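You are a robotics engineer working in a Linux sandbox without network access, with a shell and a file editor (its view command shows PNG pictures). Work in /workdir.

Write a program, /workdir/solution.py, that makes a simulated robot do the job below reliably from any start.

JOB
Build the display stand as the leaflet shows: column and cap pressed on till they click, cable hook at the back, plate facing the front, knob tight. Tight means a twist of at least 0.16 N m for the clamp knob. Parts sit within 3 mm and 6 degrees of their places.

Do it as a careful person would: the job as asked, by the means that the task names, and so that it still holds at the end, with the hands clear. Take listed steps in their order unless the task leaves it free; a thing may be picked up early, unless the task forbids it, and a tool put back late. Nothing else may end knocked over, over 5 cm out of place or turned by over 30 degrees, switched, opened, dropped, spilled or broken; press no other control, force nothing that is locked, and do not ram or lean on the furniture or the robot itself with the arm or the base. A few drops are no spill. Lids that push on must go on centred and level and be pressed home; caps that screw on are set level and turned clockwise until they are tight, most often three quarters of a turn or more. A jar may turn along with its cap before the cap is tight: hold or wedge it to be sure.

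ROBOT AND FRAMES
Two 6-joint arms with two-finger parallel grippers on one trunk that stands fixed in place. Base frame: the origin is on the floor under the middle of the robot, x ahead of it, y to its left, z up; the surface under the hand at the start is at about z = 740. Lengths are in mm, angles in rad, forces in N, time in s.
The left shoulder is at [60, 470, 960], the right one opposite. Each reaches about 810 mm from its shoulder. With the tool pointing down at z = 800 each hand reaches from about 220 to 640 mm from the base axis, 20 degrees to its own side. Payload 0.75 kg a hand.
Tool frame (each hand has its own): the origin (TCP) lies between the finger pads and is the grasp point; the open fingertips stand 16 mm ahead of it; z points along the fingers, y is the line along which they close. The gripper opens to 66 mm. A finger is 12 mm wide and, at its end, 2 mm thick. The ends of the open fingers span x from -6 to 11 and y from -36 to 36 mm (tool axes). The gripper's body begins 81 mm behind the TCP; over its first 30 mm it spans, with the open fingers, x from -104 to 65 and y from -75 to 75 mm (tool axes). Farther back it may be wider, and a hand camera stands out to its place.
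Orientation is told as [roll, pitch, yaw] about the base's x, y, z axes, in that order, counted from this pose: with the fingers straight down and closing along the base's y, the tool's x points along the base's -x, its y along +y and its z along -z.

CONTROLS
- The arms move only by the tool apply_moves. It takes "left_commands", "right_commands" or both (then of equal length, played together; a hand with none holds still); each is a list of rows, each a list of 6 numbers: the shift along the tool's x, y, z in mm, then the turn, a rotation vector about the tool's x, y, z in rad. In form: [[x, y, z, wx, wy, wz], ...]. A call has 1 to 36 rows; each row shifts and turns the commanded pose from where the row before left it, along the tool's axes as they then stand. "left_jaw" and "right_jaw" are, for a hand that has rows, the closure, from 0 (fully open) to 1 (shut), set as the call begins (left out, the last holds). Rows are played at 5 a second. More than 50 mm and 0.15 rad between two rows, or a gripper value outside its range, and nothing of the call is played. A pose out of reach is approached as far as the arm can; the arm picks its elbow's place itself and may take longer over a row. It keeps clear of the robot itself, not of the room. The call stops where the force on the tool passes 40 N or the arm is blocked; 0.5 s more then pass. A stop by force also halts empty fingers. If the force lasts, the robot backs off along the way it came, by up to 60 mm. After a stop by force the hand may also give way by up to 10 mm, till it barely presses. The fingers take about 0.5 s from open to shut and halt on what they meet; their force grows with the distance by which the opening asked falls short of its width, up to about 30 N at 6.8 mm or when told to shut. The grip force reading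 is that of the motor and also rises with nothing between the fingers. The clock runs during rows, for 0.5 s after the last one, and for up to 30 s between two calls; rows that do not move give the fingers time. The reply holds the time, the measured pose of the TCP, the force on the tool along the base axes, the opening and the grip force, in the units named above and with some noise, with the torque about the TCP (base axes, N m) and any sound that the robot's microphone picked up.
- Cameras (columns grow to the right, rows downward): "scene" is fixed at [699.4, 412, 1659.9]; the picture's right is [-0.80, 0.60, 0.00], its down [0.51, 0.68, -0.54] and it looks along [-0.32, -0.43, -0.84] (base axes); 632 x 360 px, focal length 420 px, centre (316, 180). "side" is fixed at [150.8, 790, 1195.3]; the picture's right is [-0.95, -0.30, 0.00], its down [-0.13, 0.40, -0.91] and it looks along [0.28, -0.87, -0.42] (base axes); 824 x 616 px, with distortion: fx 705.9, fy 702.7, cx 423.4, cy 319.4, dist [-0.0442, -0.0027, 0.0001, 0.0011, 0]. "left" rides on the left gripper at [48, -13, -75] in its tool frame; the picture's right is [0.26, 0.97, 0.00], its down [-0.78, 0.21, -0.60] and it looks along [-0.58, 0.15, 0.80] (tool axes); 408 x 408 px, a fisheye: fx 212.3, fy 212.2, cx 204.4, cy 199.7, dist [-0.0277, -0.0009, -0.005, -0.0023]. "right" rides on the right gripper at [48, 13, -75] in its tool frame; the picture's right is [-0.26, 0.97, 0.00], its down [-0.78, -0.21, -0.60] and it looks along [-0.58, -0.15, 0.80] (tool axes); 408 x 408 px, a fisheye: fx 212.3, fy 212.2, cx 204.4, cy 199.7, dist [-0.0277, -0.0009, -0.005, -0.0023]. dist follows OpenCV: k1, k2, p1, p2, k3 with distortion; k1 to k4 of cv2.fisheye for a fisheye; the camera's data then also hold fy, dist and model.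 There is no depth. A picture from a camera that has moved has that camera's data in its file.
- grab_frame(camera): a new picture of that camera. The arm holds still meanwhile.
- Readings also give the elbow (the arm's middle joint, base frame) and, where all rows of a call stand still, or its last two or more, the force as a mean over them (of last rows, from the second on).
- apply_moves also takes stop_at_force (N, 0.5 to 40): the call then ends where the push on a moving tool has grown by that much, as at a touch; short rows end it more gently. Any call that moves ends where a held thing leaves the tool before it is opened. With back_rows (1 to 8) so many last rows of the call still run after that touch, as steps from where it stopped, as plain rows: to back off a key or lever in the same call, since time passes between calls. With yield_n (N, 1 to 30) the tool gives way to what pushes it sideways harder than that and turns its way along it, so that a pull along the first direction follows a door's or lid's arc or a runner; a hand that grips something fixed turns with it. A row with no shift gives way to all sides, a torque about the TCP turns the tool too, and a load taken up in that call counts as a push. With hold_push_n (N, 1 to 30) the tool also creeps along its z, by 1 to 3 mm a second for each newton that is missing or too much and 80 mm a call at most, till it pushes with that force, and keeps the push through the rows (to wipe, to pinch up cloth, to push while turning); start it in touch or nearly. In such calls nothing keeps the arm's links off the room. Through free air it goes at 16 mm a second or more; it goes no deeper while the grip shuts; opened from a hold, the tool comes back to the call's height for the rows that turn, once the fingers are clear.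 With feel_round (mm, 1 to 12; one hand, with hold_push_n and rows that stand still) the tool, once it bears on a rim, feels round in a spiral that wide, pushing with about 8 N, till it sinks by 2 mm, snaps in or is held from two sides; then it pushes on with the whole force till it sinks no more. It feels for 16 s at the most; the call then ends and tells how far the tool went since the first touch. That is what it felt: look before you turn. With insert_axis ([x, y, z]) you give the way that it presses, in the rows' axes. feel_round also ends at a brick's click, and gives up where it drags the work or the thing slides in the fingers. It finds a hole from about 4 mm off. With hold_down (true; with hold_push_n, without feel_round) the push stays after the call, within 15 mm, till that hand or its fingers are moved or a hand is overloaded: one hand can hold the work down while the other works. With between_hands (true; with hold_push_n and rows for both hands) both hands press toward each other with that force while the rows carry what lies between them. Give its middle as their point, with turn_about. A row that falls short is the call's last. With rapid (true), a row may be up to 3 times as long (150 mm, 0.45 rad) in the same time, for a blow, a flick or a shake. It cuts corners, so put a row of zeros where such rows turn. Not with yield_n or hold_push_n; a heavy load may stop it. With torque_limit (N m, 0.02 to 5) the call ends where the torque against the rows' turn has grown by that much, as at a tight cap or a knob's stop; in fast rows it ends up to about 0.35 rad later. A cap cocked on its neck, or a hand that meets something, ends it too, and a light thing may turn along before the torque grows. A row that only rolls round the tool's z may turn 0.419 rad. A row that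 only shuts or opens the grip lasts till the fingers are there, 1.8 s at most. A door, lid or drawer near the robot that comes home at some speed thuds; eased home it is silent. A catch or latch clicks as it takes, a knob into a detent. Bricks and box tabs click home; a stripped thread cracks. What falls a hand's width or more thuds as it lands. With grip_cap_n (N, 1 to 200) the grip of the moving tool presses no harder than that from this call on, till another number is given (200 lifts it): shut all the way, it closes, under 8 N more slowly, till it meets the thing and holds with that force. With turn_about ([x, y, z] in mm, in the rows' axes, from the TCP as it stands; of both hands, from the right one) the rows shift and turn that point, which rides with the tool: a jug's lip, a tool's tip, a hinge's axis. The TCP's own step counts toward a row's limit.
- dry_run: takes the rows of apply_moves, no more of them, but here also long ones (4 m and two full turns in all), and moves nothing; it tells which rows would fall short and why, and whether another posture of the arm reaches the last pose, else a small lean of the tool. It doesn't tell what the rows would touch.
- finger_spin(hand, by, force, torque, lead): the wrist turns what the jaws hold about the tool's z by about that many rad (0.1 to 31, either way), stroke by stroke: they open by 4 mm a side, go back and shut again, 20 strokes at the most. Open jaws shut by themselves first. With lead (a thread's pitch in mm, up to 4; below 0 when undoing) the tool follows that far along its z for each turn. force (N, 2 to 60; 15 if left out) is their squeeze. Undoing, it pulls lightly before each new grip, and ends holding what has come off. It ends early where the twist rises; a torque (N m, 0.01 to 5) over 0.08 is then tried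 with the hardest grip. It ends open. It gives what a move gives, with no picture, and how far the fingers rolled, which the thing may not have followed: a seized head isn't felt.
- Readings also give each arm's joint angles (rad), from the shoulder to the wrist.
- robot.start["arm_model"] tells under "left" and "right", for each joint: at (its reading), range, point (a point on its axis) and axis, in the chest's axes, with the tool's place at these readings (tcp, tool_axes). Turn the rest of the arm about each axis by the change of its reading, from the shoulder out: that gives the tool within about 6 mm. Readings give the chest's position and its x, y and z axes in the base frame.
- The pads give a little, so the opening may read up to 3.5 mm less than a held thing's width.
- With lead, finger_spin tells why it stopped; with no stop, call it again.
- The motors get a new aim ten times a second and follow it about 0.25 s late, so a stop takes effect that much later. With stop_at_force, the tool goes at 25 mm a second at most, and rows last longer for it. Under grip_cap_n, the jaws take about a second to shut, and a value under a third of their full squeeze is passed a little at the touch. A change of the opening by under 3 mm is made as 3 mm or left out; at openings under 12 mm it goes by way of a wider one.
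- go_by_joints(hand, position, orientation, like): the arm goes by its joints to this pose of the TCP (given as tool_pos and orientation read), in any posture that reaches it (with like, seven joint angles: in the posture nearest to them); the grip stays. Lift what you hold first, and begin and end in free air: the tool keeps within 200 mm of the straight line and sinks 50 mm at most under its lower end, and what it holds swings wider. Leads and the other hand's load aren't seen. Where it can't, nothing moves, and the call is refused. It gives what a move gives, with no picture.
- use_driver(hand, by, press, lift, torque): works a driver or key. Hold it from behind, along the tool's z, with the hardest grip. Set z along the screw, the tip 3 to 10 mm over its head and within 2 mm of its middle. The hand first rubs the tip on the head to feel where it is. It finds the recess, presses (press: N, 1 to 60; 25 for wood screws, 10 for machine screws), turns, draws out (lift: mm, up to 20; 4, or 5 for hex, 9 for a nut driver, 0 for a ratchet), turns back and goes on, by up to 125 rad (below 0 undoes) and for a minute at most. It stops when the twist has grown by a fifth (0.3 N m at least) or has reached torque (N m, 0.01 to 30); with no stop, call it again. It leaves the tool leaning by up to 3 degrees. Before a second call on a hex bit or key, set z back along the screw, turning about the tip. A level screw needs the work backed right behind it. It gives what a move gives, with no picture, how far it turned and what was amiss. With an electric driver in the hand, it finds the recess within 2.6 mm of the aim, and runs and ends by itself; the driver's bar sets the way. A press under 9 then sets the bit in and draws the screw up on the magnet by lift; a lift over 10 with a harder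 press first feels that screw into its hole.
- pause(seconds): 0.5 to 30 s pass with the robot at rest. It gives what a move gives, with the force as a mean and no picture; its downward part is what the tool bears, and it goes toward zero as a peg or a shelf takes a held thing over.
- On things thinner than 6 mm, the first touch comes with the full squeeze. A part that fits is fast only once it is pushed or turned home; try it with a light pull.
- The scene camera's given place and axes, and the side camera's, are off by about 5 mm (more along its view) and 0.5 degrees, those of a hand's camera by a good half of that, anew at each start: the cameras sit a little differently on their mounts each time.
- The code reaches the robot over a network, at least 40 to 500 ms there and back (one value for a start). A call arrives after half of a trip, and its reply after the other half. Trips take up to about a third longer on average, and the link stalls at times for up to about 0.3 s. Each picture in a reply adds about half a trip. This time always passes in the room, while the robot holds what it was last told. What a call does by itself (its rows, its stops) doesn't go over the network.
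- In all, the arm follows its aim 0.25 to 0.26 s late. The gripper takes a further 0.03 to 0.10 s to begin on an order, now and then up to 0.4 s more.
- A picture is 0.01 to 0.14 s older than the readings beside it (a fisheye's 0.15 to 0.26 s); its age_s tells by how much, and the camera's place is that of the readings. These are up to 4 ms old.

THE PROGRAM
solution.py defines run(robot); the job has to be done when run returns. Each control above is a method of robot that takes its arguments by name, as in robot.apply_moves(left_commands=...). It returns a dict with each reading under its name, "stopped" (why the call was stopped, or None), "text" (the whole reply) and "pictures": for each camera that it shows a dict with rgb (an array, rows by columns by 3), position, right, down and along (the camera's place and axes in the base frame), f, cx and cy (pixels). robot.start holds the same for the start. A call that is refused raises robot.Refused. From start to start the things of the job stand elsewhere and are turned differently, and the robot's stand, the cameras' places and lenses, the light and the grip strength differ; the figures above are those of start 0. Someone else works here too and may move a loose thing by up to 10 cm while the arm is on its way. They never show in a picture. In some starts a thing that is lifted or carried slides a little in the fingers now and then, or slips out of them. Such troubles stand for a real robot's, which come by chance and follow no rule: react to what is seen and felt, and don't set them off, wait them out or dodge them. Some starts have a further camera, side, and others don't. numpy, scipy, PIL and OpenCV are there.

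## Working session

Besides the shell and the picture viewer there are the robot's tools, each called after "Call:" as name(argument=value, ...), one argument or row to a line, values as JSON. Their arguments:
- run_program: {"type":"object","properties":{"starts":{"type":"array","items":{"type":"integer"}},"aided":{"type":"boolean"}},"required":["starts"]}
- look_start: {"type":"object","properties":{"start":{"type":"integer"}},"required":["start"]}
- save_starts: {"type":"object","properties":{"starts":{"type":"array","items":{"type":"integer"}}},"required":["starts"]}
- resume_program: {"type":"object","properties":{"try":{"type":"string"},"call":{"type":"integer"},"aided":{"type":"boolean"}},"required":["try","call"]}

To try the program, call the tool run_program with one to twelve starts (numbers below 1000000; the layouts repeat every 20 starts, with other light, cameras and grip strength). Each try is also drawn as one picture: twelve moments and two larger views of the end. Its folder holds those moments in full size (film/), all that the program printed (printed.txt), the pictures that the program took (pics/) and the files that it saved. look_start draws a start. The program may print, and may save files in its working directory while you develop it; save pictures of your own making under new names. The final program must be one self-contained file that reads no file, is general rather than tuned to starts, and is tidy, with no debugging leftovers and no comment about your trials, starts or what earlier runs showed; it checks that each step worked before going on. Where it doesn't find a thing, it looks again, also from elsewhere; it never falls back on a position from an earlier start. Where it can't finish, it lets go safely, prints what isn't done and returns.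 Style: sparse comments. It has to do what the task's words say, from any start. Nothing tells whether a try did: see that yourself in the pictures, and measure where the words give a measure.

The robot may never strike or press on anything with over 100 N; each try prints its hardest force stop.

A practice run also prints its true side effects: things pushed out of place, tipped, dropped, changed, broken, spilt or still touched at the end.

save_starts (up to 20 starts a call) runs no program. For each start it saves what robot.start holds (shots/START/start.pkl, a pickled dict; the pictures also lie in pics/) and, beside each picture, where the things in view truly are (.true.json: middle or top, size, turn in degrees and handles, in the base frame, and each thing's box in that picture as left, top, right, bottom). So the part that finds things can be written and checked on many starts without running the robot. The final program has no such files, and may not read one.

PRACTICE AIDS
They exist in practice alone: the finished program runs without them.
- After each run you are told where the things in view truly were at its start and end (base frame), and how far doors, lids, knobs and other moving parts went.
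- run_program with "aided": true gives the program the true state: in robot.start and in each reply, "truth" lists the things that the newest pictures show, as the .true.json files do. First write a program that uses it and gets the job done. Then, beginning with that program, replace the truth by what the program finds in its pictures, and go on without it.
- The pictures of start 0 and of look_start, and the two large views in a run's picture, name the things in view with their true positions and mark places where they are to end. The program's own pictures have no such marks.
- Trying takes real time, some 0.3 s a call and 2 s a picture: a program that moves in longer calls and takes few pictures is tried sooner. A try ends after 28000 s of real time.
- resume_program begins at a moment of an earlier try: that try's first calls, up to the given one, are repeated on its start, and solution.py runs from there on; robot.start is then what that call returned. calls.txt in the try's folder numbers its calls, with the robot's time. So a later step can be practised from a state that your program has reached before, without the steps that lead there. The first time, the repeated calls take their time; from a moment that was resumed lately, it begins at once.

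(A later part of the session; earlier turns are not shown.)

```bash
cd /workdir; cat src/plan.py
```

```text
# Choosing grasps and places

APPROACH, LIFT, HOVER = 60.0, 45.0, 15.0
STAGING = 1.5
SLACK = 12.0
# The plate creeps along as the knob is turned, so it starts this far the other way
PLATE_LEAD = 0.17
# How far a part tips forward on its post
SAG = {"arm": 0.025, "plate": 0.04}
RINGS = {"boot": 19.8, "clip": 14.0, "spacer": 35.0, "arm": 34.2}

# Where the pads go: point, width there, number of directions, extra cost
HOLDS = {
    "foot": [((0, 0, 32), 29, 4, 0)],
    "column": [((0, 0, z), 36, 4, cost) for z, cost in ((172, 0), (145, 0.1), (118, 0.1), (95, 0.3), (45, 0.8))],
    "boot": [((0, 0, 11), 53, 4, 0)],
    "clip": [((0, 0, 9.5), 47, 2, 0)],
    "spacer": [((0, 0, 21), 45, 4, 0)],
    "arm": [((38, 0, 20), 26, 2, 0), ((0, 0, 20), 49, 2, 0.2)],
    "washer": [((0, 0, z), 26, 12, cost) for z, cost in ((1.5, 0), (3, 0.35), (7.5, 0.9))],
    "plate": [((0, 0, 17), 26, 2, 0), ((-4, 0, 20), 26, 2, 0.3), ((25, 0, 17), 14, 2, 1.0)],
    "cap": [((0, 0, 12), 37, 4, 0), ((0, 0, 9), 37, 4, 0.3)],
    "knob": [((0, 0, 12), 31.5, 12, 0)],
}


class OutOfReach(Trouble):
    """No grasp was found."""


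def turns_of(kind):
    return pose(R=rz(np.arange(TURNS[kind]) * 2 * np.pi / TURNS[kind]))


def tilt(tools):
    return np.pi - lean(tools)


class Grasps:
    """Tool poses in a part's frame. Those of one family differ only by a turn that leaves the part the same."""

    def __init__(self, kind, tool, width, cost, family, least):
        self.kind, self.tool, self.least = kind, np.array(tool), least
        self.width, self.cost = np.broadcast_to(width, len(tool)), np.broadcast_to(cost, len(tool))
        self.family = np.unique(family, axis=0, return_inverse=True)[1].ravel()

    def best_of_family(self, cost):
        least = [cost[..., self.family == f].min(-1) for f in range(self.family.max() + 1)]
        return np.stack(least, -1)[..., self.family]

    def gaps(self, tools, obstacles, chosen):
        """The open hand's distance from obstacles, for a row of poses for each of the chosen grasps."""
        gap = np.zeros(tools.shape[:2])
        for width in np.unique(self.width[chosen]):
            k = chosen & (self.width == width)
            gap[k] = empty_hand(width + SLACK).gap(tools[k].reshape(-1, 4, 4), obstacles, 8).reshape(k.sum(), -1)
        return gap


@functools.cache
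def all_grasps(kind):
    rows = []
    for index, (point, width, count, cost) in enumerate(HOLDS[kind]):
        for angle, k in itertools.product(np.radians(np.arange(-180, 180, 7.5)), range(count)):
            tool = aim(point, 2 * np.pi * k / count, angle) @ pose(-PAD * [kind != "knob", 1, 1])
            rows.append((tool, width, cost + 0.3 * (angle < -0.01), (index, angle, k * (TURNS[kind] == 1))))
    grasps = Grasps(kind, *zip(*rows), 0.8)
    way_in = backed(grasps.tool[:, None], np.array([0, 15, 30, 45]))
    fits = grasps.gaps(way_in, [(SHAPES[kind], pose())], np.ones(len(rows), bool)).min(1) > 1
    return Grasps(kind, *zip(*itertools.compress(rows, fits)), 0.8)


def present_grasp(arm):
    kind = arm.held.kind
    return Grasps(kind, turns_of(kind) @ inv(arm.held.T), round(arm.width + 1.5), 0.0, [0] * TURNS[kind], -1.5)


class Step:
    """The place of one part: on a post of its base, whose tip it meets at the height entry over its seat."""

    def __init__(self, kind, base, seat, tip, fall, before):
        self.kind, self.base, self.entry, self.fall = kind, base, tip - seat[2], fall
        self.seat = pose(seat, rz(PLATE_LEAD * (kind == "plate")))
        self.rest = self.seat @ pose(R=ry(SAG.get(kind, 0.0)))
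        self.on_foot = next((s.on_foot for s in before if s.kind == base), pose()) @ self.seat
        self.stand = [(SHAPES["foot"], pose()), (FLOOR, pose(-BOARD_TOP * UP))]
        self.stand += [(SHAPES[s.kind], s.on_foot) for s in before]
        self.part, self.fast, self.maybe_on = None, False, False
        self.regrasps = self.searches = self.pushes = 0

    def detour(self):
        """The cost of putting the part down to take it anew."""
        return STAGING * (1 + self.regrasps)

    @functools.lru_cache(40)
    def fit(self, grasps):
        """For each grasp: how ill it suits this step, and how low over the seat the hand can bring the part."""
        heights = np.linspace(self.entry + HOVER, 0, int(self.entry / 6) + 4)
        tools = raised(self.on_foot @ grasps.tool[:, None], heights)
        angle = tilt(grasps.tool)
        steepest = {"knob": 0.1, "column": 2.0}.get(self.kind, 1.2)
        free = grasps.gaps(tools, self.stand, angle < steepest) > grasps.least + 2
        reached = np.cumprod(free, 1).sum(1)
        low = heights[np.maximum(reached - 1, 0)]
        cost = 0.008 * np.clip(low - 50, 0, None) + 3 * (low > 88) + 3 * np.clip(angle - 1, 0, None)
        return np.where((low <= self.fall) & (angle < steepest), cost, np.inf), low


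# The leaflet: part, base, seat on the base, height of the post's tip, and how far the part may be let slide
LEAFLET = (("column", "foot", (0, 0, FOOT_TOP), STUB_TOP, 0),
           ("boot", "column", (0, 0, 0), COLUMN_LENGTH, 165),
           ("clip", "column", (0, 0, 19.8), COLUMN_LENGTH, 145),
           ("spacer", "column", (0, 0, 33.8), COLUMN_LENGTH, 130),
           ("spacer", "column", (0, 0, 68.8), COLUMN_LENGTH, 95),
           ("arm", "column", (0, 0, 103.8), COLUMN_LENGTH, 40),
           ("washer", "arm", (STUD_X, 0, 34.2), STUD_TOP, 25),
           ("plate", "arm", (STUD_X, 0, 39.2), STUD_TOP, 15),
           ("cap", "column", (0, 0, COLUMN_LENGTH - CAP_PLUG), COLUMN_LENGTH, 0),
           ("knob", "arm", (STUD_X, 0, 65.4), STUD_TOP, 0))


def make_steps():
    steps = []
    for entry in LEAFLET:
        steps.append(Step(*entry, list(steps)))
    return steps


# Drawn by its stub, the foot rolls like a cart whose axle lies this far ahead of the stub.
AXLE = 132.0


def trail(F, directions, lengths, step=10.0):
    """The poses of the foot as its stub is drawn along straight lines."""
    poses, yaw = [], heading(F)
    for gone in np.arange(step, lengths.max() + 1, step):
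        yaw = yaw - (gone <= lengths) * np.sin(directions - yaw) * step / AXLE
        poses.append(pose(F[..., :3, 3] + np.minimum(gone, lengths)[:, None] * rz(directions)[..., 0], rz(yaw)))
    return np.stack(poses, 1)


class Planner:
    """Rates grasps for both arms: costs come in arrays whose last two axes run over the arms and the grasps."""

    def __init__(self, scene, arms):
        self.scene, self.arms = scene, arms
        self.tried = []

    def costs(self, grasps, tools, usable, obstacles=None):
        """The cost of running through a row of tool poses for each grasp: strain, and the risk of touching things."""
        usable = np.broadcast_to(usable, tools.shape[:-3])
        costs = np.full((len(self.arms),) + usable.shape, np.inf)
        for cost, arm in zip(costs, self.arms):
            q = arm.solve(tools[usable], arm.solve(tools[usable][:, :1]))
            jump = np.abs(np.diff(q, axis=1)).max((1, 2), initial=0) > 0.9
            cost[usable] = strain(q, grasps.least < 0).max(1) + 2 * jump + 0.25 * tilt(tools[usable][:, 0]) ** 2
            if obstacles:
                fore = arm.links(q)[0]
                cost[usable] += np.where(FOREARM_CLOUD.gap(fore[:, -2], obstacles, 8) < 5, np.inf, 0)
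        if obstacles:
            gap = grasps.gaps(tools, obstacles, np.isfinite(costs).any(0)).min(1)
            costs += np.where(gap < grasps.least, np.inf, 0.012 * (8 - gap) ** 2)
        return np.moveaxis(costs, 0, -2)

    def take(self, grasps, T, obstacles=None):
        """The cost of picking a part up from the poses T, or of putting it down there."""
        G = T[..., None, :, :] @ grasps.tool
        ways = [backed(G, APPROACH), backed(G, APPROACH / 2), G, raised(G, LIFT)] if obstacles else [G]
        lever = norm((apply(G, PAD) - apply(T, MIDDLES[grasps.kind])[..., None, :])[..., :2])
        steepest = 1.9 if grasps.kind == "column" else 1.1
        extra = grasps.cost + (lever / (40 if grasps.kind == "column" else 80)) ** 2
        return self.costs(grasps, np.stack(ways, -3), tilt(G) < steepest, obstacles) + extra[..., None, :]

    def seat(self, step, grasps, foot, obstacles=None):
        """The cost of bringing a part to its place on the stand."""
        fit, low = step.fit(grasps)
        heights = np.stack([low * 0 + step.entry + HOVER, low, (low + step.entry) / 2], 1)[:, :3 if obstacles else 1]
        tools = foot[..., None, None, :, :] @ raised(step.on_foot @ grasps.tool[:, None], heights)
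        return fit + (5 if step.kind == "knob" else 1.5) * self.costs(grasps, tools, np.isfinite(fit), obstacles)

    def around_stand(self, part):
        foot = self.scene.parts("foot")[0]
        return foot.T, self.scene.obstacles([part] + [t for t in self.scene.things if t.root() is foot])

    def spots(self, kind, obstacles, highest):
        """Poses in which a part could be put down on the board or the foot, clear of other things."""
        scene = self.scene
        points = apply(scene.board.T, lift(list(itertools.product(range(-120, 121, 20), range(-280, 281, 20))), 0))
        points[:, 2] = scene.ground(points)
        ring = points[:, None] + 32 * rz(np.arange(8) * np.pi / 4)[..., 0]
        room = np.min([shape.distance(apply(inv(T), points + 30 * UP)) for shape, T in obstacles], 0)
        points = points[(scene.ground(ring) == points[:, 2:]).all(1) & (room > 29) & (points[:, 2] <= highest)]
        S = []
        for rest in RESTS[kind]:
            yaws = np.arange(0, 2 * np.pi / (TURNS[kind] if abs(rest[2, 2]) > 0.99 else 1) - 0.01, np.pi / 8)
            S.append((pose(points[:, None], rz(yaws)) @ rest).reshape(-1, 4, 4))
        upright = np.concatenate([np.full(len(s), i == 0) for i, s in enumerate(S)])
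        return np.concatenate(S), upright

    def staging(self, step, part, grasps, picking, keep_clear=()):
        """The best spot to put a part down and take it anew: total cost, pose, and the costs of the first grasps."""
        kind, second = step.kind, all_grasps(step.kind)
        obstacles = self.scene.obstacles([part]) + list(keep_clear)
        onward = second.best_of_family(self.seat(step, second, *self.around_stand(part)))
        S, upright = self.spots(kind, obstacles, BOARD_TOP + FOOT_TOP * (not keep_clear))
        cloud = Cloud(SKINS[kind], 0.0)

        def rate(S, upright, obstacles=None):
            first = picking + grasps.best_of_family(self.take(grasps, S, obstacles))
            then = (self.take(second, S, obstacles) + onward).min((-2, -1))
            return first.min((-2, -1)) + np.minimum(then, 8 + 2 * lean(S)) + 0.5 * ~upright, first

        best = np.inf, None, picking + np.inf
        for chosen in (upright, ~upright):
            if best[0] < 8 or not chosen.any():
                break
            pool = np.flatnonzero(chosen)
            pool = self.scene.random.permutation(pool)[:900]
            pool = pool[cloud.gap(raised(S[pool], 12), obstacles, 12) > 7]
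            rough = batched(lambda some: rate(S[some], upright[some])[0], pool)
            for _ in range(25):
                if not len(pool) or rough.min() >= best[0]:
                    break
                k = pool[rough.argmin()]
                points = apply(S[k], SKINS[kind])
                if np.ptp(self.scene.ground(points)) == 0:
                    cost, first = rate(S[k], upright[k], obstacles)
                    best = min(best, (cost, S[k], first), key=lambda b: b[0])
                rough = np.where(pool == k, np.inf, rough + 0.3 * (norm(S[pool, :3, 3] - S[k, :3, 3]) < 30))
        return best

    def best(self, grasps, costs):
        """The cheapest grasp; those like one that has just been tried cost more."""
        repeats = np.zeros(costs.shape)
        for a, tool in self.tried:
            repeats[a] += norm(difference(tool, grasps.tool)[:, 3:]) < 0.3
        a, g = np.unravel_index((costs + 0.4 * repeats ** 2).argmin(), costs.shape)
        if not np.isfinite(costs[a, g]):
            raise OutOfReach(f"neither hand can get at the {grasps.kind}")
        self.tried.append((a, grasps.tool[g]))
        return self.arms[a], grasps.tool[g], grasps.width[g]

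    def choose_pick(self, step, part, keep_clear=()):
        """The arm, the tool's pose in the part's frame and the width for taking a part up."""
        grasps = all_grasps(part.kind)
        picking = self.take(grasps, part.T, self.scene.obstacles([part]))
        total = picking + grasps.best_of_family(self.seat(step, grasps, *self.around_stand(part)))
        if keep_clear or total.min() > picking.min() + step.detour() + 0.5:
            cost, _, first = self.staging(step, part, grasps, picking, keep_clear)
            if keep_clear or cost + step.detour() < total.min():
                total = first
        return self.best(grasps, total)

    def choose_touch(self, part, tools, width):
        """The same for the easiest of some given tool poses."""
        grasps = Grasps(part.kind, tools, width, 0.0, range(len(tools)), 0.5)
        G = part.where() @ grasps.tool
        ways = backed(G[:, None], np.array([APPROACH, APPROACH / 2, 0]))
        return self.best(grasps, self.costs(grasps, ways, tilt(G) < 1.1, self.scene.obstacles([part])))

    def choose_rake(self, part):
        """For a ring that cannot be grasped where it lies: a pose for the fingertips in its bore, and a pull."""
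        scene, grasps, cloud = self.scene, all_grasps(part.kind), Cloud(SKINS[part.kind], 0.0)
        obstacles, best = scene.obstacles([part]), (np.inf, None)
        for way, length in itertools.product(rz(np.arange(16) * np.pi / 8)[..., 0], (35, 60, 90)):
            path = pose(np.outer(np.linspace(0, length, 10), way)) @ part.T
            gap, ground = cloud.gap(raised(path, 10), obstacles, 6), scene.ground(apply(path, SKINS[part.kind]))
            downhill = (np.diff(ground.max(1)) <= 0).all() and np.ptp(ground[-1]) == 0
            if downhill and gap.min() >= gap[0] - 1 and scene.on_table(path[-1, :3, 3]):
                end = raised(path[-1], ground[-1, 0] - part.T[2, 3])
                cost = self.take(grasps, end, obstacles).min() + length / 60
                best = min(best, (cost, length * way), key=lambda b: b[0])
        if best[1] is None:
            raise OutOfReach(f"the {part.kind} cannot be drawn to a better place")
        tools = [aim((RINGS[part.kind] - 8) * UP, yaw, slant) @ pose(-TIP)
                 for yaw in np.arange(24) * np.pi / 12 for slant in np.arange(0, 0.91, 0.075)]
        return *self.choose_touch(part, tools, 0)[:2], best[1]

    def choose_view(self, part, anew=False):
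        """An arm and its joint readings for a clear, slanting view of a part; anew, from elsewhere than now."""
        scene, random, best = self.scene, self.scene.random, (np.inf, None, None)
        spots, obstacles = apply(part.where(), SPOTS[part.kind]), scene.obstacles()
        middle = spots.mean(0)
        for arm in self.arms:
            x, y, _ = middle - shoulder(arm.name)
            G = aim(np.zeros(3), np.arctan2(y, x) + random.uniform(-1.4, 1.4, 150), random.uniform(-0.2, 0.6, 150))
            ray = G[:, :3, :3] @ arm.mount.T[:3, :3] @ unit([0, -0.3, 1])
            eyes = middle - random.uniform(150, 260, (150, 1)) * ray
            G[:, :3, 3] = eyes - G[:, :3, :3] @ arm.mount.T[:3, 3]
            q = arm.solve(G)
            costs = strain(q) + 0.2 * norm((q - arm.q) * [2, 2, 1, 1, 1, 0.5]) + norm(eyes - middle) / 200
            costs += 4 * np.clip(0.6 - norm(ray[:, :2]), 0, None)
            costs += 3 * anew * (norm(eyes - apply(arm.where(), arm.mount.T[:3, 3])) < 110)
            costs[scene.gap(arm, q, empty_hand(OPEN), obstacles) < 25] = np.inf
            for k in np.argsort(costs)[:20]:
                hidden = np.any([t.shape.blocked(apply(inv(t.where()), spots), apply(inv(t.where()), eyes[k]), -1)
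                                 for t in scene.things[1:] if t is not part], 0)
                best = min(best, (costs[k] + 3 * hidden.mean(), arm, q[k]), key=lambda b: b[0])
        if not np.isfinite(best[0]):
            raise Trouble(f"the {part.kind} cannot be looked at")
        return best[1:]

    def choose_seat(self, step, arm):
        """For the part in the hand: the cost, its pose on its base, and how low the hand can bring it."""
        grasps = present_grasp(arm)
        cost = self.seat(step, grasps, *self.around_stand(arm.held))[self.arms.index(arm)]
        k = cost.argmin()
        return cost[k], step.seat @ turns_of(step.kind)[k], step.fit(grasps)[1][k]

    def choose_spot(self, step, arm, keep_clear=()):
        """The cost of putting down the part in the hand, and its pose there."""
        grasps = present_grasp(arm)
        picking = np.array([[0 if a is arm else np.inf] for a in self.arms])
        cost, spot, _ = self.staging(step, arm.held, grasps, picking, keep_clear)
        if spot is None:
            return 15.0, self.choose_any_spot(arm, keep_clear)
        turn = self.take(grasps, spot, self.scene.obstacles())[self.arms.index(arm)].argmin()
        return cost, spot @ turns_of(step.kind)[turn]

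    def choose_any_spot(self, arm, keep_clear):
        """For a part that sits too crooked in the hand to be laid flat: a pose just over a free bit of the board."""
        scene, part, cloud = self.scene, arm.held, hand_cloud(arm.width + SLACK, arm.held)
        x, y, yaw, slant = scene.random.uniform([-100, -260, -np.pi, -0.3], [100, 260, np.pi, 1.0], (600, 4)).T
        G = aim(apply(scene.board.T, lift(np.c_[x, y], 0)), yaw, slant)
        G = raised(G, BOARD_TOP + 2 - batched(lambda some: apply(some, np.vstack(cloud.points))[..., 2].min(1), G))
        fall = apply(G @ part.T, part.shape.points)[..., 2].min(1) - BOARD_TOP
        costs = strain(arm.solve(G)) + strain(arm.solve(raised(G, LIFT))) + fall / 15 + lean(G @ part.T)
        costs[cloud.gap(G, scene.obstacles([scene.board])[1:] + list(keep_clear)) < 20] = np.inf
        return G[costs.argmin()] @ part.T if np.isfinite(costs.min()) else None

    def foot_costs(self, steps, feet):
        """How hard the given steps would be with the foot at each of these poses."""
        total, taken = 0.0, []
        for step in steps:
            grasps = all_grasps(step.kind)
            seating = batched(lambda some: grasps.best_of_family(self.seat(step, grasps, some)), feet)
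            cost = seating.min((1, 2)) + STAGING + 1
            for part in [p for p in self.scene.parts(step.kind) if p.parent is None and p not in taken][:1]:
                taken.append(part)
                picking = self.take(grasps, part.T, self.scene.obstacles(taken))
                if np.isfinite(picking).any():
                    cost = np.minimum(cost, (picking - picking.min() + seating).min((1, 2)))
            total = total + np.minimum(cost, 20)
        return total

    def choose_drag(self, foot, steps):
        """The next pull that brings the foot within easy reach, and the parts in its way; None if it may stay."""
        scene, random = self.scene, self.scene.random
        first = trail(foot.T, random.uniform(-np.pi, np.pi, 2500), 10.0 * random.integers(2, 14, 2500))
        second = trail(first[:, -1], random.uniform(-np.pi, np.pi, 2500), 10.0 * random.integers(-8, 12, 2500).clip(0))
        paths = np.concatenate([np.broadcast_to(foot.T, (2500, 1, 4, 4)), first, second], 1)
        legs = norm(np.diff(paths[..., :3, 3][:, [0, first.shape[1], -1]], axis=1))
        outline = SKINS["foot"][SKINS["foot"][:, 2] < 1]
        outline = lift(outline[ConvexHull(outline[:, :2]).vertices, :2], 10)
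        board = scene.board.shape
        overhang = batched(lambda some: (np.abs(apply(some, outline) - board.centre) - board.half)[..., :2].max((2, 3)),
                           inv(scene.board.T) @ paths)
        stud = norm((apply(paths[:, -1], [STUD_X, 0, 0]) - shoulder("right"))[:, :2])
        chosen = np.flatnonzero((overhang.max(1) < max(45, overhang[0, 0] + 3)) & (stud < 560))
        cost = 0.006 * legs.sum(1) + 0.4 * (legs[:, 1] > 0) + 0.02 * overhang[:, -1].clip(0) + 0.9
        chosen = chosen[np.argsort(cost[chosen])][:400]
        costs = self.foot_costs(steps, np.concatenate([foot.T[None], paths[chosen, -1]]))
        best = costs[0], None
        cloud = Cloud(SKINS["foot"][np.abs(SKINS["foot"][:, 2] - 10) < 4.5], 0.0)
        grasps = all_grasps("foot")
        parts = [t for t in scene.things[1:] if t.root() is not foot]
        for total, k in sorted(zip(costs[1:] + cost[chosen], chosen))[:150]:
            if total >= best[0]:
                break
            gaps = [cloud.gap(paths[k], [o], 10) for o in scene.fixtures + [(t.shape, t.T) for t in parts]]
            hits = [(gap < min(7, gap[0] - 1)).any() for gap in gaps]
            blockers = list(itertools.compress(parts, hits[len(scene.fixtures):]))
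            total += (STAGING + 1) * len(blockers)
            if total < best[0] and not any(hits[:len(scene.fixtures)]):
                path = paths[k, :int(legs[k, 0] / 10 + 1.5)]
                G = path[None, [0, len(path) // 2, -1]] @ grasps.tool[:, None]
                tools = np.concatenate([backed(G[:, :1], APPROACH), G], 1)
                obstacles = scene.obstacles([foot] + blockers)
                pulling = self.costs(grasps, tools, tilt(grasps.tool) < 1.1, obstacles) + grasps.cost
                a, g = np.unravel_index(pulling.argmin(), pulling.shape)
                if total + pulling.min() < best[0]:
                    best = total + pulling.min(), (self.arms[a], grasps.tool[g], path, blockers, paths[k])
        return best[1]
```

```bash
cd /workdir; cat src/work.py
```

```text
# Looking at things and handling them

PARK = (290, 340, 1020, 0, 0)
LOOKOUTS = np.array([(420, 40, 1010, 0.7, 0.15), (360, 110, 1010, 0.5, -0.2), (530, 180, 1010, 0, 0.2),
                     (530, 330, 1010, -0.6, -0.2), (380, 280, 1010, 0.9, -0.1), PARK])
# Parts that are easy to tell come first
SEARCH_ORDER = (["foot"], ["arm", "plate", "knob", "clip", "boot", "cap"], ["washer", "spacer", "column"])


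class Missing(Trouble):
    def __init__(self, thing):
        super().__init__(f"the {thing.kind} is not where it was")
        self.thing = thing


def posture(arm, x, outward, z, yaw, slant):
    side = SIDE[arm.name]
    return inverse(arm.name, aim([x, -side * outward, z], side * yaw, slant))


class Worker:
    def __init__(self, robot):
        self.robot, self.belief, self.sounds = robot, Belief(), []
        self.scene = Scene(self.belief)
        self.arms = [Arm(robot, self.belief, name, self.sounds) for name in SIDE]
        self.planner = Planner(self.scene, self.arms)
        self.views, self.mishaps = [], 0
        for arm, partner in itertools.permutations(self.arms):
            arm.partner = partner

    def park(self, arm):
        if norm(arm.q - posture(arm, *PARK)) > 0.1:
            self.scene.travel(arm, posture(arm, *PARK))

    def go(self, arm, q, opening=None):
        self.park(arm.partner)
        self.scene.travel(arm, q, opening)

    def shoot(self, arm, keep=False):
        while self.views and not keep:
            self.views.pop().node.forget()
        for thing in self.scene.things:
            if thing.rest is not None:
                thing.fade(thing.rest, PLAY[thing.kind], 0.85)
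        self.views.append(arm.picture())
        self.views[-1].screens = bodies(arm.partner)
        return self.views[-1]

    def look(self, arm, *doubtful, least=0.36):
        """Fits the estimates to a new picture. The doubtful things may have shifted, and have to be seen."""
        scene, view = self.scene, self.shoot(arm)
        self.belief.absorb([scene.sight(view, t) for t in scene.things if t.root() not in doubtful])
        for thing in [thing for thing in doubtful if scene.refit(view, thing) < least]:
            raise Missing(thing)
        return view

    def search(self, kinds, rests=all_rests):
        """Looks over the table, and then again from elsewhere, till a part of each listed kind is found."""
        scene, views = self.scene, []
        groups = [[kind for kind in kinds if kind in group] for group in SEARCH_ORDER]
        for elsewhere in (self.mishaps > 2, True):
            for arm, lookout in itertools.product(self.arms, LOOKOUTS):
                q = posture(arm, *lookout + elsewhere * scene.random.uniform(-1, 1, 5) * [50, 50, 30, 0.5, 0.15])
                room = scene.gap(arm, q[None], hand_cloud(OPEN, arm.held), scene.obstacles())
                if np.isfinite(strain(q)) and room > 20:
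                    self.go(arm, q, None if arm.held else OPEN)
                    if scene.anchor(self.shoot(arm, bool(views))):
                        views.append(self.views[-1])
            for options in ((rests, 1.25, False), (rests, 1.0, False), (all_rests, 1.0, True)) if views else ():
                groups = [scene.find(group, views, *options) for group in groups if group]
                if not any(groups):
                    return
            rests = all_rests

    def reach(self, arm, part, tool, width):
        """Brings the fingers to a pose in a part's frame, checking on the way that the part is still there."""
        planned = part.where() @ tool
        self.go(arm, arm.solve(backed(planned, APPROACH)), min(width + SLACK, OPEN) if width else 0)
        self.look(arm, part.root())
        if norm(difference(planned, part.where() @ tool) * spread_of(1, 50)) > 15:
            raise Trouble(f"the {part.kind} has shifted")
        arm.straight(backed(part.where() @ tool, 22), 12)
        self.look(arm, part.root())
        arm.settle(backed(part.where() @ tool, 22), 2.5)
        arm.straight(part.where() @ tool, 6, learn=False)

    def grasp(self, arm, part, tool, width):
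        self.reach(arm, part, tool, width)
        small = part.kind in ("washer", "plate", "knob")
        if arm.settle(part.where() @ tool, 1.8 - 0.3 * small, tries=3 + 4 * small) > 4.5 - 2 * small:
            raise Trouble(f"the fingers did not get round the {part.kind}")
        arm.grip(0)
        if not width - 5 < arm.width < width + 4:
            raise Trouble(f"the fingers did not shut on the {part.kind}")

    def pick(self, arm, part, tool, width):
        self.grasp(arm, part, tool, width)
        part.hand_to(arm, np.zeros(6))
        part.loosen(spread_of(1.2, 0.03), tool @ pose(PAD))
        arm.held, arm.held_width = part, arm.width
        self.mishaps, self.planner.tried = 0, []
        centred = spread_of([99, 0.4, 99], [0.02, 9, 0.02 if TURNS[part.kind] < 12 else 9])
        self.belief.update([Tie(lambda: part.guess() @ tool @ pose(PAD), pose(PAD), centred)], (1, 1))
        arm.straight(raised(arm.where(), LIFT), 8)
        self.look(arm, part)

    def check_hold(self, arm, planned, *doubtful):
        self.look(arm, arm.held, *doubtful)
        if norm(difference(planned, arm.held.T) * spread_of(0.7, 100)) > 16:
            raise Trouble(f"the {arm.held.kind} has shifted in the fingers")

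    def put(self, arm, spot):
        part = arm.held
        self.go(arm, arm.solve(raised(spot, LIFT) @ inv(part.T)))
        with contextlib.suppress(Missing if self.mishaps > 1 else ()):
            self.check_hold(arm, part.T)
        arm.straight(raised(spot, 6) @ inv(part.T))
        if arm.settle(raised(spot, 6) @ inv(part.T), 3) > 10 + 5 * self.mishaps:
            raise Trouble(f"the {part.kind} did not come down where it should")
        arm.straight(raised(spot, -1.5) @ inv(part.T), 2, learn=False)
        part.hand_to(None, spread_of(1, 0.02))
        self.scene.level(part)
        self.let_go(arm)

    def let_go(self, arm):
        arm.held = None
        arm.relax()
        arm.grip(min(arm.width + SLACK + 2, OPEN))
        self.scene.withdraw(arm)

    def rake(self, arm, part, tool, pull):
        """Draws a ring along by the shut fingertips in its bore."""
        self.reach(arm, part, tool, 0)
        G = part.where() @ tool
        arm.settle(G, 2, TIP)
        for beyond in (14, 0):
            arm.straight(pose(pull + beyond * unit(pull)) @ G, 5, learn=False)
        part.become(pose(pull) @ part.T, spread_of([4, 4, 3], [0.05, 0.05, 0.15]))
        self.scene.withdraw(arm)
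        self.look(arm, part)

    def drag(self, arm, foot, tool, path):
        """Slides the foot by its stub."""
        self.grasp(arm, foot, tool, HOLDS["foot"][0][1])
        path = foot.T @ inv(path[0]) @ path
        poses, force = np.concatenate([line(a, b, 3) for a, b in zip(path @ tool, path[1:] @ tool)]), 4.0
        for _ in range(30):
            here = arm.where()[:3, 3]
            k = norm(poses[:, :3, 3] - here).argmin()
            G = poses[min(k + 5, len(poses) - 1)]
            pull = force * unit((G[:3, 3] - here) * [1, 1, 0])
            if k >= len(poses) - 2 or force > 30 or arm.exert(G, [pull] * 2, PAD):
                break
            force += 0.25 * np.clip(norm(G[:3, 3] - here) - norm(arm.where()[:3, 3] - here) - 2, -8, 12)
        arm.relax()
        T = arm.where() @ inv(tool)
        foot.become(pose(lift(T[:2, 3], BOARD_TOP), rz(heading(T))), spread_of([3, 3, 0.3], [0.003, 0.003, 0.08]))
        self.scene.board.loosen(spread_of([1.5, 1.5, 0], [0, 0, 0.005]))
        self.let_go(arm)
        self.look(arm, foot)

    def recover(self, trouble):
        """Frees the hands after a trouble, and forgets what has turned out wrong."""
        self.mishaps += 1
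        for arm in self.arms:
            if arm.held:
                arm.play([arm.command] * 3, check=False)
            if arm.lost_hold():
                self.scene.lose(arm.held)
                arm.held = None
            if self.scene.gap(arm, arm.q[None], hand_cloud(arm.width, arm.held), self.scene.obstacles()) < 12:
                self.scene.withdraw(arm) if arm.held else self.let_go(arm)
            if arm.held:
                self.scene.refit(self.shoot(arm), arm.held, trust=1.0)
        if isinstance(trouble, Missing) and not trouble.thing.parent:
            self.find_again(trouble.thing)
        if trouble and self.mishaps % 4 == 0 and not any(arm.held for arm in self.arms):
            # Loose parts may have been mistaken for each other.
            self.search_anew([t for t in self.scene.things[1:] if not t.parent and t.kind != "foot"])

    def find_again(self, thing):
        """Looks for a thing that has been moved: first where it was, then all over the table."""
        if not any(arm.held for arm in self.arms):
            arm, q = self.planner.choose_view(thing)
            self.go(arm, q, OPEN)
            with contextlib.suppress(Missing):
                return self.look(arm, thing, least=0.5)
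        self.search_anew([thing])

    def search_anew(self, things):
        """Replaces things by those that a search finds. The foot is moved instead, with all that is on it."""
        scene, fixtures = self.scene, self.scene.fixtures
        scene.fixtures = fixtures + [(t.shape, t.where()) for t in scene.things if t.root() in things]
        stand = [t for t in scene.things if t.root() in things and t.root().kind == "foot"]
        scene.things = [t for t in scene.things if t not in stand]
        for thing in [t for t in things if t not in stand]:
            scene.lose(thing)
        try:
            if things:
                self.search([thing.kind for thing in things])
        finally:
            for found in scene.parts("foot") if stand else ():
                stand[0].root().become(found.guess(), np.zeros(6))
                scene.lose(found)
            scene.things, scene.fixtures = scene.things + stand, fixtures

    def persist(self, advance, tries):
        """Works on, recovering from each trouble, till advance reports that it is through."""
        last = None
        for _ in range(tries):
            try:
                if last:
                    trouble, last = last, None
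                    self.recover(trouble)
                if advance():
                    return
            except Trouble as trouble:
                print(f"Trouble: {trouble}.")
                last = trouble
        raise Defeat(last or "it did not work after many tries")
```

```bash
cd /workdir; cat src/job.py; cat exp/dbg.py exp/ck.py
```

```text
# The job

CLICKING = ("column", "cap")
PRESSES = (10, 15, 19, 22, 25, 28, 31, 34)
# Feeling for the post would swing these thin rings round in the fingers, so they are first set down anew this often
PECKS = {"boot": 4, "clip": 2}
PITCH, STROKE, KNOB_OPENING, KNOB_GRIP = 1.25, 2.4, 40.0, 22.0
TIGHT = 0.34


class Job(Worker):
    def __init__(self, robot):
        super().__init__(robot)
        self.steps, self.done, self.site = make_steps(), 0, pose()

    def run(self):
        try:
            self.persist(self.survey, 2)
            self.build()
        except (Defeat, self.robot.Refused) as reason:
            print(f"Giving up: {reason}. Not done: {', '.join(step.kind for step in self.steps[self.done:])}.")
        self.clear_hands()

    def build(self):
        for step in self.steps[self.done:]:
            self.sounds.clear()
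            self.persist(functools.partial(self.advance, step), 30)
            print(f"The {step.kind} is on.")
            self.done += 1

    def clear_hands(self):
        for arm in self.arms:
            try:
                self.recover(None)
                if arm.held:
                    spot = self.planner.choose_spot(self.step_of(arm.held), arm)[1]
                    self.let_go(arm) if spot is None else self.put(arm, spot)
                self.park(arm)
            except (Trouble, self.robot.Refused) as trouble:
                print(f"The {arm.name} hand may not be clear: {trouble}.")

    def part(self, kind):
        return self.scene.parts(kind)[0]

    def step_of(self, part):
        return next(step for step in self.steps if step.kind == part.kind and step.part in (None, part))

    def holder(self):
        return next((arm for arm in self.arms if arm.held), None)

    def clicked(self):
        """Whether a catch has snapped shut in this step, and not popped open since."""
        heard = " ".join(self.sounds)
        return heard.rfind("snap") > heard.rfind("pop")

    def survey(self):
        self.park(self.arms[0])
        missing = [kind for kind in TURNS for _ in range(len(self.scene.parts(kind)), 1 + (kind == "spacer"))]
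        self.search(missing, usual_rests)
        if not self.scene.parts("foot"):
            raise Trouble("the foot was not found")
        self.scene.furnish()
        return True

    def advance(self, step):
        """Takes a step one stage further. Returns whether it is complete."""
        arm = self.holder()
        if step.part:
            return self.secure(step)
        if step.kind == "column" and norm((self.part("foot").T - self.site)[:3, 3]) > 20:
            self.draw_near()
        elif not arm:
            self.fetch(step)
        elif arm.held.kind != step.kind:
            self.set_down(arm)
        else:
            self.deliver(step, arm)
        return False

    def draw_near(self):
        """Slides the foot to where both hands can work on it, after clearing its way."""
        foot = self.part("foot")
        plan = self.planner.choose_drag(foot, self.steps)
        if not plan:
            self.site = foot.T
            return
        arm, tool, path, blockers, whole_way = plan
        keep_clear = [(foot.shape, T) for T in whole_way[::-3]]
        for part in [holder.held for holder in self.arms if holder.held] + blockers:
            if not part.parent:
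                hand, grip, width = self.planner.choose_pick(self.step_of(part), part, keep_clear)
                self.pick(hand, part, grip, width)
            self.set_down(part.parent, keep_clear)
        self.drag(arm, foot, tool, path)

    def set_down(self, arm, keep_clear=()):
        spot = self.planner.choose_spot(self.step_of(arm.held), arm, keep_clear)[1]
        if spot is None:
            raise Trouble(f"there is no room to put the {arm.held.kind} down")
        self.put(arm, spot)

    def fetch(self, step):
        parts = [part for part in self.scene.parts(step.kind) if not part.parent]
        if len(parts) < sum(later.kind == step.kind for later in self.steps[self.done:]):
            return self.seek(step)
        step.maybe_on = False
        for part in parts:
            with contextlib.suppress(OutOfReach):
                arm, tool, width = self.planner.choose_pick(step, part)
                return self.pick(arm, part, tool, width)
        if step.kind not in RINGS or lean(part.T) > 0.3:
            self.find_again(part)
            raise OutOfReach(f"neither hand can get at the {step.kind}")
        arm, tool, pull = self.planner.choose_rake(part)
        self.rake(arm, part, tool, pull)

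    def seek(self, step):
        """Looks for a missing part by turns on the table and on its post, onto which it may have dropped."""
        step.searches += 1
        if step.searches > 8:
            raise Defeat(f"the {step.kind} was not found")
        if step.maybe_on:
            step.part = Thing(self.belief, step.kind, step.rest, np.zeros(6), self.part(step.base))
            step.part.rest_at(step.rest)
            self.scene.things.append(step.part)
        else:
            self.search([step.kind])
        step.maybe_on = not step.maybe_on

    def deliver(self, step, arm):
        """Installs the part in the hand, or puts it down where it can be taken in a better way."""
        cost, seat, low = self.planner.choose_seat(step, arm)
        cost += 3 * max(self.mishaps - 1, 0)
        if cost > step.detour() + 0.5:
            other, spot = self.planner.choose_spot(step, arm)
            if spot is not None and other + step.detour() <= cost:
                step.regrasps += 1
                return self.put(arm, spot)
        if not np.isfinite(cost):
            raise Trouble(f"the {step.kind} can neither be installed nor put down")
        self.install(step, arm, seat, low)

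    def install(self, step, arm, seat, low):
        part, base = arm.held, self.part(step.base)
        step.maybe_on = True
        self.thread(step, arm, seat)
        G, origin = base.where() @ raised(seat, low) @ inv(part.T), part.T[:3, 3]
        if step.kind in CLICKING:
            with contextlib.suppress(Trouble):
                self.lead_down(arm, G, origin)
            self.press(arm, G, origin)
            if not self.entered(step, arm, seat):
                raise Trouble(f"the {part.kind} did not go in straight")
        step.part, part.parent, arm.held = part, base, None
        part.rest_at(step.rest)
        if step.kind not in CLICKING + ("knob",):
            self.lead_down(arm, G, origin)
        self.let_go(arm)

    def offset(self, step, arm, seat):
        return difference(self.part(step.base).where() @ seat, arm.held.where())

    def entered(self, step, arm, seat):
        """Whether the part in the hand is on its post."""
        if step.kind in CLICKING and self.clicked():
            return True
        if self.offset(step, arm, seat)[2] < step.entry - 3.5:
            self.look(arm, arm.held)
        d = self.offset(step, arm, seat)
        return d[2] < step.entry - 3.5 and norm(d[:2]) < 4 and norm(d[3:5]) < 0.1

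    def thread(self, step, arm, seat):
        """Gets the part in the hand onto the tip of its post."""
        part, base, planned, misses = arm.held, self.part(step.base), arm.held.T, 0
        offset = functools.partial(self.offset, step, arm, seat)

        def goal(height):
            return base.where() @ raised(seat, max(step.entry + height, 0)) @ inv(part.T)

        self.go(arm, arm.solve(goal(HOVER)))
        for _ in range(9):
            self.check_hold(arm, planned, base.root())
            near = norm(offset()[:2]) < 5
            arm.settle(goal(8), 1.2, part.T[:3, 3])
            if near and norm(offset()[:2]) < 2.5:
                arm.straight(goal(-8 if step.base == "arm" else -11), 4, learn=False)
                if self.entered(step, arm, seat):
                    return
                misses += 1
                if misses > PECKS.get(part.kind, 0) and norm(offset()[3:5]) < 0.1:
                    arm.feel_for_hole()
                    if self.entered(step, arm, seat):
                        return
            if offset()[2] < step.entry + 4:
                arm.straight(raised(arm.where(), step.entry + HOVER - offset()[2]))
        raise Trouble(f"the {part.kind} does not go onto its place")

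    def lead_down(self, arm, G, point):
        arm.straight(G, learn=False)
        for force in (6, 12):
            if (arm.where() - G)[2, 3] > 6:
                arm.exert(G, [-force * UP] * 2, point)

    def press(self, arm, G, point):
        """Pushes down ever harder, till a click is heard or the fingers slide."""
        for force in PRESSES:
            if self.clicked() or (G - arm.where())[2, 3] > 6 or arm.exert(G, [-force * UP] * 2, point):
                break
        arm.relax()

    def inspect(self, step):
        """Looks at a part on its post. Returns how high it is over its seat, or None if it is not there."""
        part = step.part
        turns = np.arange(-0.7, 0.51, 0.05) if step.kind == "plate" else [0.0]
        poses = [raised(step.rest, height) @ pose(R=rz(turn))
                 for height in np.arange(0, step.entry, 1.5) for turn in turns]
        for attempt in range(3):
            arm, q = self.planner.choose_view(part, attempt > 0)
            self.go(arm, q, OPEN)
            if self.scene.choose_fit(self.look(arm, part.root()), part, poses):
                return part.T[2, 3] - step.seat[2, 3]
        return None

    def secure(self, step):
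        """Checks a part on its post and works on what is amiss. Returns whether all is well."""
        if step.kind in CLICKING and self.clicked():
            return True
        part, height = step.part, self.inspect(step)
        if height is None:
            self.scene.lose(part)
            step.part, step.fast, step.maybe_on = None, False, False
            raise Trouble(f"the {step.kind} is not on its post")
        if step.kind == "knob":
            return self.clamp(step, height)
        if step.kind in CLICKING and (step.pushes < 2 or height > 0.8):
            self.press_with_tips(step)
        elif height > (6 if step.base == "arm" else 3) + step.pushes:
            self.push_home(step)
        else:
            part.rest_at(step.rest @ pose(R=rz(heading(inv(step.rest) @ part.T) * (step.kind == "plate"))))
            return True
        return False

    def press_with_tips(self, step):
        point = [14.6, 0, COLUMN_LENGTH] if step.kind == "column" else [0, 0, CAP_TOP]
        tools = [turn @ aim(point, 0, slant) @ pose(-TIP)
                 for turn in turns_of(step.kind) for slant in np.arange(0, 0.9, 0.1)]
        arm, tool, _ = self.planner.choose_touch(step.part, tools, 0)
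        self.reach(arm, step.part, tool, 0)
        self.press(arm, step.part.where() @ tool, TIP)
        step.pushes += 1
        self.scene.withdraw(arm)

    def push_home(self, step):
        """Takes hold of a part that is stuck on its post, and leads it down."""
        part, grasps = step.part, all_grasps(step.kind)
        fit, low = step.fit(grasps)
        usable = np.isfinite(fit) & (grasps.width == grasps.width[0])
        step.pushes += 1
        arm, tool, width = self.planner.choose_touch(part, grasps.tool[usable], grasps.width[0])
        self.grasp(arm, part, tool, width)
        lowest = low[norm(difference(tool, grasps.tool)).argmin()]
        height = min(lowest, part.T[2, 3] - step.seat[2, 3])
        self.lead_down(arm, part.parent.where() @ raised(step.seat, height - 3) @ tool, PAD)
        part.rest_at(step.rest)
        self.let_go(arm)

    # The knob

    def clamp(self, step, height):
        plate = self.part("plate")
        if not step.fast:
            self.tighten(step, height)
            return False
        if self.inspect(self.step_of(plate)) is None:
            raise Trouble("the plate cannot be seen")
        askew = wrap(heading(plate.where()) - heading(self.part("foot").T))
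        if abs(askew) < 0.055:
            return True
        self.slacken(step)
        self.swivel(plate, 0.03 - askew)
        return False

    def at_knob(self, arm, height, roll, above=0.0):
        """The joint readings that put the pads round the knob and the roll axis on the stud, or the hand above that."""
        middle = apply(self.part("arm").where() @ self.steps[-1].seat, (KNOB_GRIP + height + above) * UP)
        x, y, _ = middle - shoulder(arm.name)
        G = aim(middle, np.arctan2(y, x), above / 200) @ arm.flange.T @ arm.drift.T
        return np.r_[arm.solve(G)[:5], SIDE[arm.name] * roll]

    def come_to_knob(self, height, roll):
        arm = min(self.arms, key=lambda a: strain(self.at_knob(a, height, 0), True))
        self.go(arm, self.at_knob(arm, height, roll, 50), KNOB_OPENING + 4)
        for above in (20, 0):
            self.look(arm, self.part("foot"))
            arm.straight(arm.links(self.at_knob(arm, height, roll, above))[1], 5)
        return arm

    def hold_knob(self, arm, height, roll):
        arm.settle(arm.links(self.at_knob(arm, height, roll))[1], 1.5, PAD * UP)
        arm.grip(0)
        if not 26 < arm.width < 34:
            raise Trouble("the fingers did not shut on the knob")

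    def tighten(self, step, height):
        arm = self.come_to_knob(height, -STROKE)
        for _ in range(13):
            self.hold_knob(arm, height, -STROKE)
            if arm.roll(2 * STROKE - 0.3, 0.3 if height > 3.5 else 0.13, torque_limit=0.25) and self.twist_home(arm):
                step.fast, height = True, 0
                break
            turned = SIDE[arm.name] * arm.q[5] + STROKE
            height = max(height - PITCH * turned / (2 * np.pi), 0)
            arm.grip(KNOB_OPENING)
            arm.roll(-turned, 0.4)
        step.part.rest_at(raised(step.rest, height))
        self.let_go(arm)

    def twist_home(self, arm):
        """Turns on in small steps till the twist tells that the knob is tight."""
        arm.relax()
        for turn in [0.05] + [0.03] * 12:
            arm.roll(turn, 0.1)
            if arm.twist > TIGHT:
                return True
        return False

    def slacken(self, step):
        arm = self.come_to_knob(0, 1.0)
        self.hold_knob(arm, 0, 1.0)
        step.fast = False
        arm.roll(-2.0, 0.13)
        self.let_go(arm)

    def swivel(self, plate, angle):
        """Turns the plate on the stud by the top edge of its blade."""
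        tools = [aim([46.6, 0, 52], yaw, slant) @ pose(-PAD)
                 for yaw in (np.pi / 2, -np.pi / 2) for slant in np.arange(-0.4, 0.7, 0.1)]
        goal = plate.T @ pose(R=rz(angle))
        arm, tool, width = self.planner.choose_touch(plate, tools, 3.2)
        self.grasp(arm, plate, tool, width)
        plate.rest_at(goal)
        arm.straight(plate.where() @ tool, 2, learn=False)
        arm.settle(plate.where() @ tool, 1.0)
        self.let_go(arm)


def run(robot):
    Job(robot).run()
import time
CUR={}; LOG=[]; T0=time.time(); FROM=None; SNAP=True
def pr(*a): print(f'[{JOB.robot.n}]',*a,flush=True)
def fmt(T): return f'({T[0,3]:.1f},{T[1,3]:.1f},{T[2,3]:.1f} y{np.degrees(heading(T)):.1f} t{np.degrees(lean(T)):.1f})'
def f6(d): return '['+' '.join(f'{x:.1f}' for x in d*spread_of(1,57.3))+']'
def overlay(view,items,scale=2,gamma=0.7):
    im=cv2.resize((255*(view.rgb/255.)**gamma).astype(np.uint8),None,fx=scale,fy=scale,interpolation=cv2.INTER_CUBIC)
    for shape,X,others in items:
        p,t,m,w,c=view.edges(shape,X,others)
        if not len(p): continue
        uv,n,J=view.linearise(X,p,t,m); o,st=view.search(uv,n,1)
        for q,a,b in zip(uv,o,st):
            cv2.circle(im,tuple(((q+0.5)*scale*16-8).astype(int)),12,(0,255,0) if abs(a)<0.8 and b>0.3 else (255,0,255),-1,cv2.LINE_AA,4)
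    return im
def snap(view,things,tag):
    im=overlay(view,[(t.shape,inv(view.node.T)@t.where(),[(o.shape,o.where()) for o in things if o is not t]) for t in things])
    cv2.imwrite(f'v{JOB.robot.n:04d}_{tag}.jpg',im[...,::-1])
def wrap_method(cls,name,before=None,after=None):
    f=getattr(cls,name)
    def g(s,*a,**k):
        m=before(s,*a,**k) if before else None
        r=f(s,*a,**k)
        if after: after(r,m,s,*a,**k)
        return r
    setattr(cls,name,g)
def true_of(kind,near):
    c=[t for t in JOB.robot.truth or [] if NAMES.get(t['name'],[0])[0]==kind]
    if not c: return ''
    t=min(c,key=lambda t:norm(t['centre']-near[:3,3])); return f"true{t['centre']} y{t['yaw']-90:.0f} t{t['tilt']} mine{apply(near,NAMES[t['name']][1]).round(0)}"
def _refit(r,m,s,view,thing,**k):
    pr(f'    refit {thing.kind} {r:.2f} moved {f6(difference(m,thing.T))}')
    CUR['tag']=thing.kind
wrap_method(Scene,'refit',lambda s,v,t,**k:t.T,_refit)
def _cf(r,m,s,view,thing,*a):
    pr(f'    seen on post {thing.kind} {r:.2f} {fmt(thing.T)}',true_of(thing.kind,thing.where())); snap(view,s.things,'post_'+thing.kind)
wrap_method(Scene,'choose_fit',None,_cf)
wrap_method(Scene,'find',None,lambda r,m,s,kinds,views,*a:pr('  find',kinds,len(views),'views; missing',r))
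def _call(r,m,s,control,**o):
    for l in r['text'].split('\n'):
        if not l.startswith(('t:','left_','right_','chest','stops so far','head pan')) and 'joints allow' not in l and l.strip(): pr('   >>',l[:200])
wrap_method(Arm,'call',None,_call)
def _settle(r,m,s,G,*a,**k): pr(f'    settle {r:.1f} in {JOB.robot.n-m} calls {f6(difference(G,s.where()))}')
wrap_method(Arm,'settle',lambda s,*a,**k:JOB.robot.n,_settle)
wrap_method(Worker,'reach',lambda s,arm,part,tool,w:pr(f'  reach {arm.name} {part.kind} at {fmt(part.where())} tilt {np.degrees(tilt(part.where()@tool)):.0f} q {arm.solve(part.where()@tool)}',true_of(part.kind,part.where())))
wrap_method(Worker,'pick',None,lambda r,m,s,arm,part,tool,w:pr(f'  picked width {arm.width} off {f6(difference(pose(PAD),part.T@tool@pose(PAD)))}'))
wrap_method(Worker,'put',lambda s,arm,spot:pr('  put',fmt(spot)))
wrap_method(Worker,'drag',lambda s,arm,foot,tool,path:pr('  drag',fmt(path[0]),fmt(path[-1])),lambda r,m,s,arm,foot,*a:pr('  dragged',fmt(foot.T),true_of('foot',foot.T)))
def _inst(s,step,arm,seat,low): CUR.update(step=step,seat=seat); pr(f'  install {step.kind} {arm.name} low {low:.0f} entry {step.entry:.0f} tilt {np.degrees(tilt(s.part(step.base).where()@seat@inv(arm.held.T))):.0f}')
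wrap_method(Job,'install',_inst,lambda r,m,s,*a:CUR.clear())
_look0=Worker.look
def _look(s,arm,*d,**k):
    try: return _look0(s,arm,*d,**k)
    finally:
        snap(s.views[-1],s.scene.things,d[0].kind if d else 'x')
        if 'step' in CUR and arm.held: pr('     on seat',f6(difference(s.part(CUR['step'].base).where()@CUR['seat'],arm.held.where())))
Worker.look=_look
wrap_method(Arm,'exert',None,lambda r,m,s,G,forces,*a,**k:pr(f'    exert {norm(forces[0]):.0f} d {(s.where()-G)[:3,3].round(1)} F {JOB.robot.last[s.name+"_force"]}'))
wrap_method(Arm,'roll',None,lambda r,m,arm,a,st,**k:pr(f'    roll {a:.2f} to {arm.q[5]:.2f} twist {arm.twist} w {arm.width} {r}'))
wrap_method(Arm,'learn',None,lambda r,m,arm,short,side:pr(f'        learn {arm.name[0]} short {(1e3*short).round()} side {side.round(1)} bias {(1e3*arm.bias).round()} lag {(1e3*arm.lag).round()}'))
wrap_method(Arm,'grip',None,lambda r,m,arm,o:pr(f'    grip {o:.0f} -> {arm.width}'))
wrap_method(Arm,'feel_for_hole',lambda arm:pr('    feel'))
wrap_method(Worker,'rake',lambda s,arm,part,tool,pull:pr('  rake',pull),lambda r,m,s,arm,part,*a:pr('  raked',fmt(part.T),true_of(part.kind,part.T)))
wrap_method(Worker,'find_again',lambda s,t:pr('  find_again',t.kind))
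wrap_method(Job,'push_home',lambda s,t:pr('  push_home',t.kind))
wrap_method(Job,'press_with_tips',lambda s,t:pr('  press_with_tips',t.kind))
wrap_method(Job,'seek',lambda s,t:pr('  seek',t.kind))
wrap_method(Room,'withdraw',lambda s,a:pr('    withdraw',a.name))
def _anch(r,m,s,view): pr('    anchor',r)
wrap_method(Scene,'anchor',None,_anch)
def _surv(r,m,s):
    for t in s.scene.things: pr('   ',t.kind,fmt(t.T),true_of(t.kind,t.T))
wrap_method(Job,'survey',None,_surv)
wrap_method(Job,'twist_home',None,lambda r,m,s,arm:pr(f'    twist_home {r} {arm.q[5]:.2f} twist {arm.twist}'))
wrap_method(Job,'swivel',lambda s,p,a:pr(f'  swivel {np.degrees(a):.1f}'))
class Stop(Exception): pass
TROUBLES=[0]; MOST=9; LIMIT=8500
def _rec(s,t):
    TROUBLES[0]+=t is not None
    if TROUBLES[0]>MOST: raise Stop()
wrap_method(Worker,'recover',_rec)
def _adv(s,*a):
    if time.time()-T0>LIMIT: raise Stop()
    name=a[0].kind if a else 'near'; ck_save(s,name); pr('==',name,f'real {time.time()-T0:.0f} sim {JOB.robot.t:.0f}')
wrap_method(Job,'advance',_adv)
def run(robot):
    try: run2(robot)
    except Stop: print('STOPPED: too many troubles')
def run2(robot):
    global JOB
    if FROM:
        JOB=ck_load(robot,FROM)
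        try: JOB.build()
        except Defeat as t: print('gave up',t)
        JOB.clear_hands()
    else:
        JOB=Job(Counter(robot)); JOB.run()
    pr('end',f'real {time.time()-T0:.0f}')
import pickle,io,os
class Counter:
    def __init__(s,robot,n=0): s.__dict__.update(r=robot,n=n,start=robot.start,Refused=robot.Refused,truth=robot.start.get('truth'),last=robot.start,t=0)
    def __getattr__(s,k):
        f=getattr(s.r,k)
        def g(**o):
            r=f(**o); s.n+=1; s.last=r; s.t=r.get('t',s.t)
            if 'truth' in r and r.get('pictures'): s.truth=r['truth']
            return r
        return g
def ck_save(job,name):
    robot=job.robot; ids={id(v):k for k,v in SHAPES.items()}
    class P(pickle.Pickler):
        def persistent_id(self,o):
            if isinstance(o,type) and globals().get(o.__name__) is o: return ('class',o.__name__)
            if o is robot: return ('robot',0)
            if id(o) in ids: return ('shape',ids[id(o)])
    with open(f'ck_{robot.n:04d}_{name}.pkl','wb') as f: P(f).dump(job)
def ck_load(robot,path):
    robot=Counter(robot,int(os.path.basename(path).split('_')[1]))
    class U(pickle.Unpickler):
        def persistent_load(self,p): return globals()[p[1]] if p[0]=='class' else robot if p[0]=='robot' else SHAPES[p[1]]
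    return U(open(path,'rb')).load()
```

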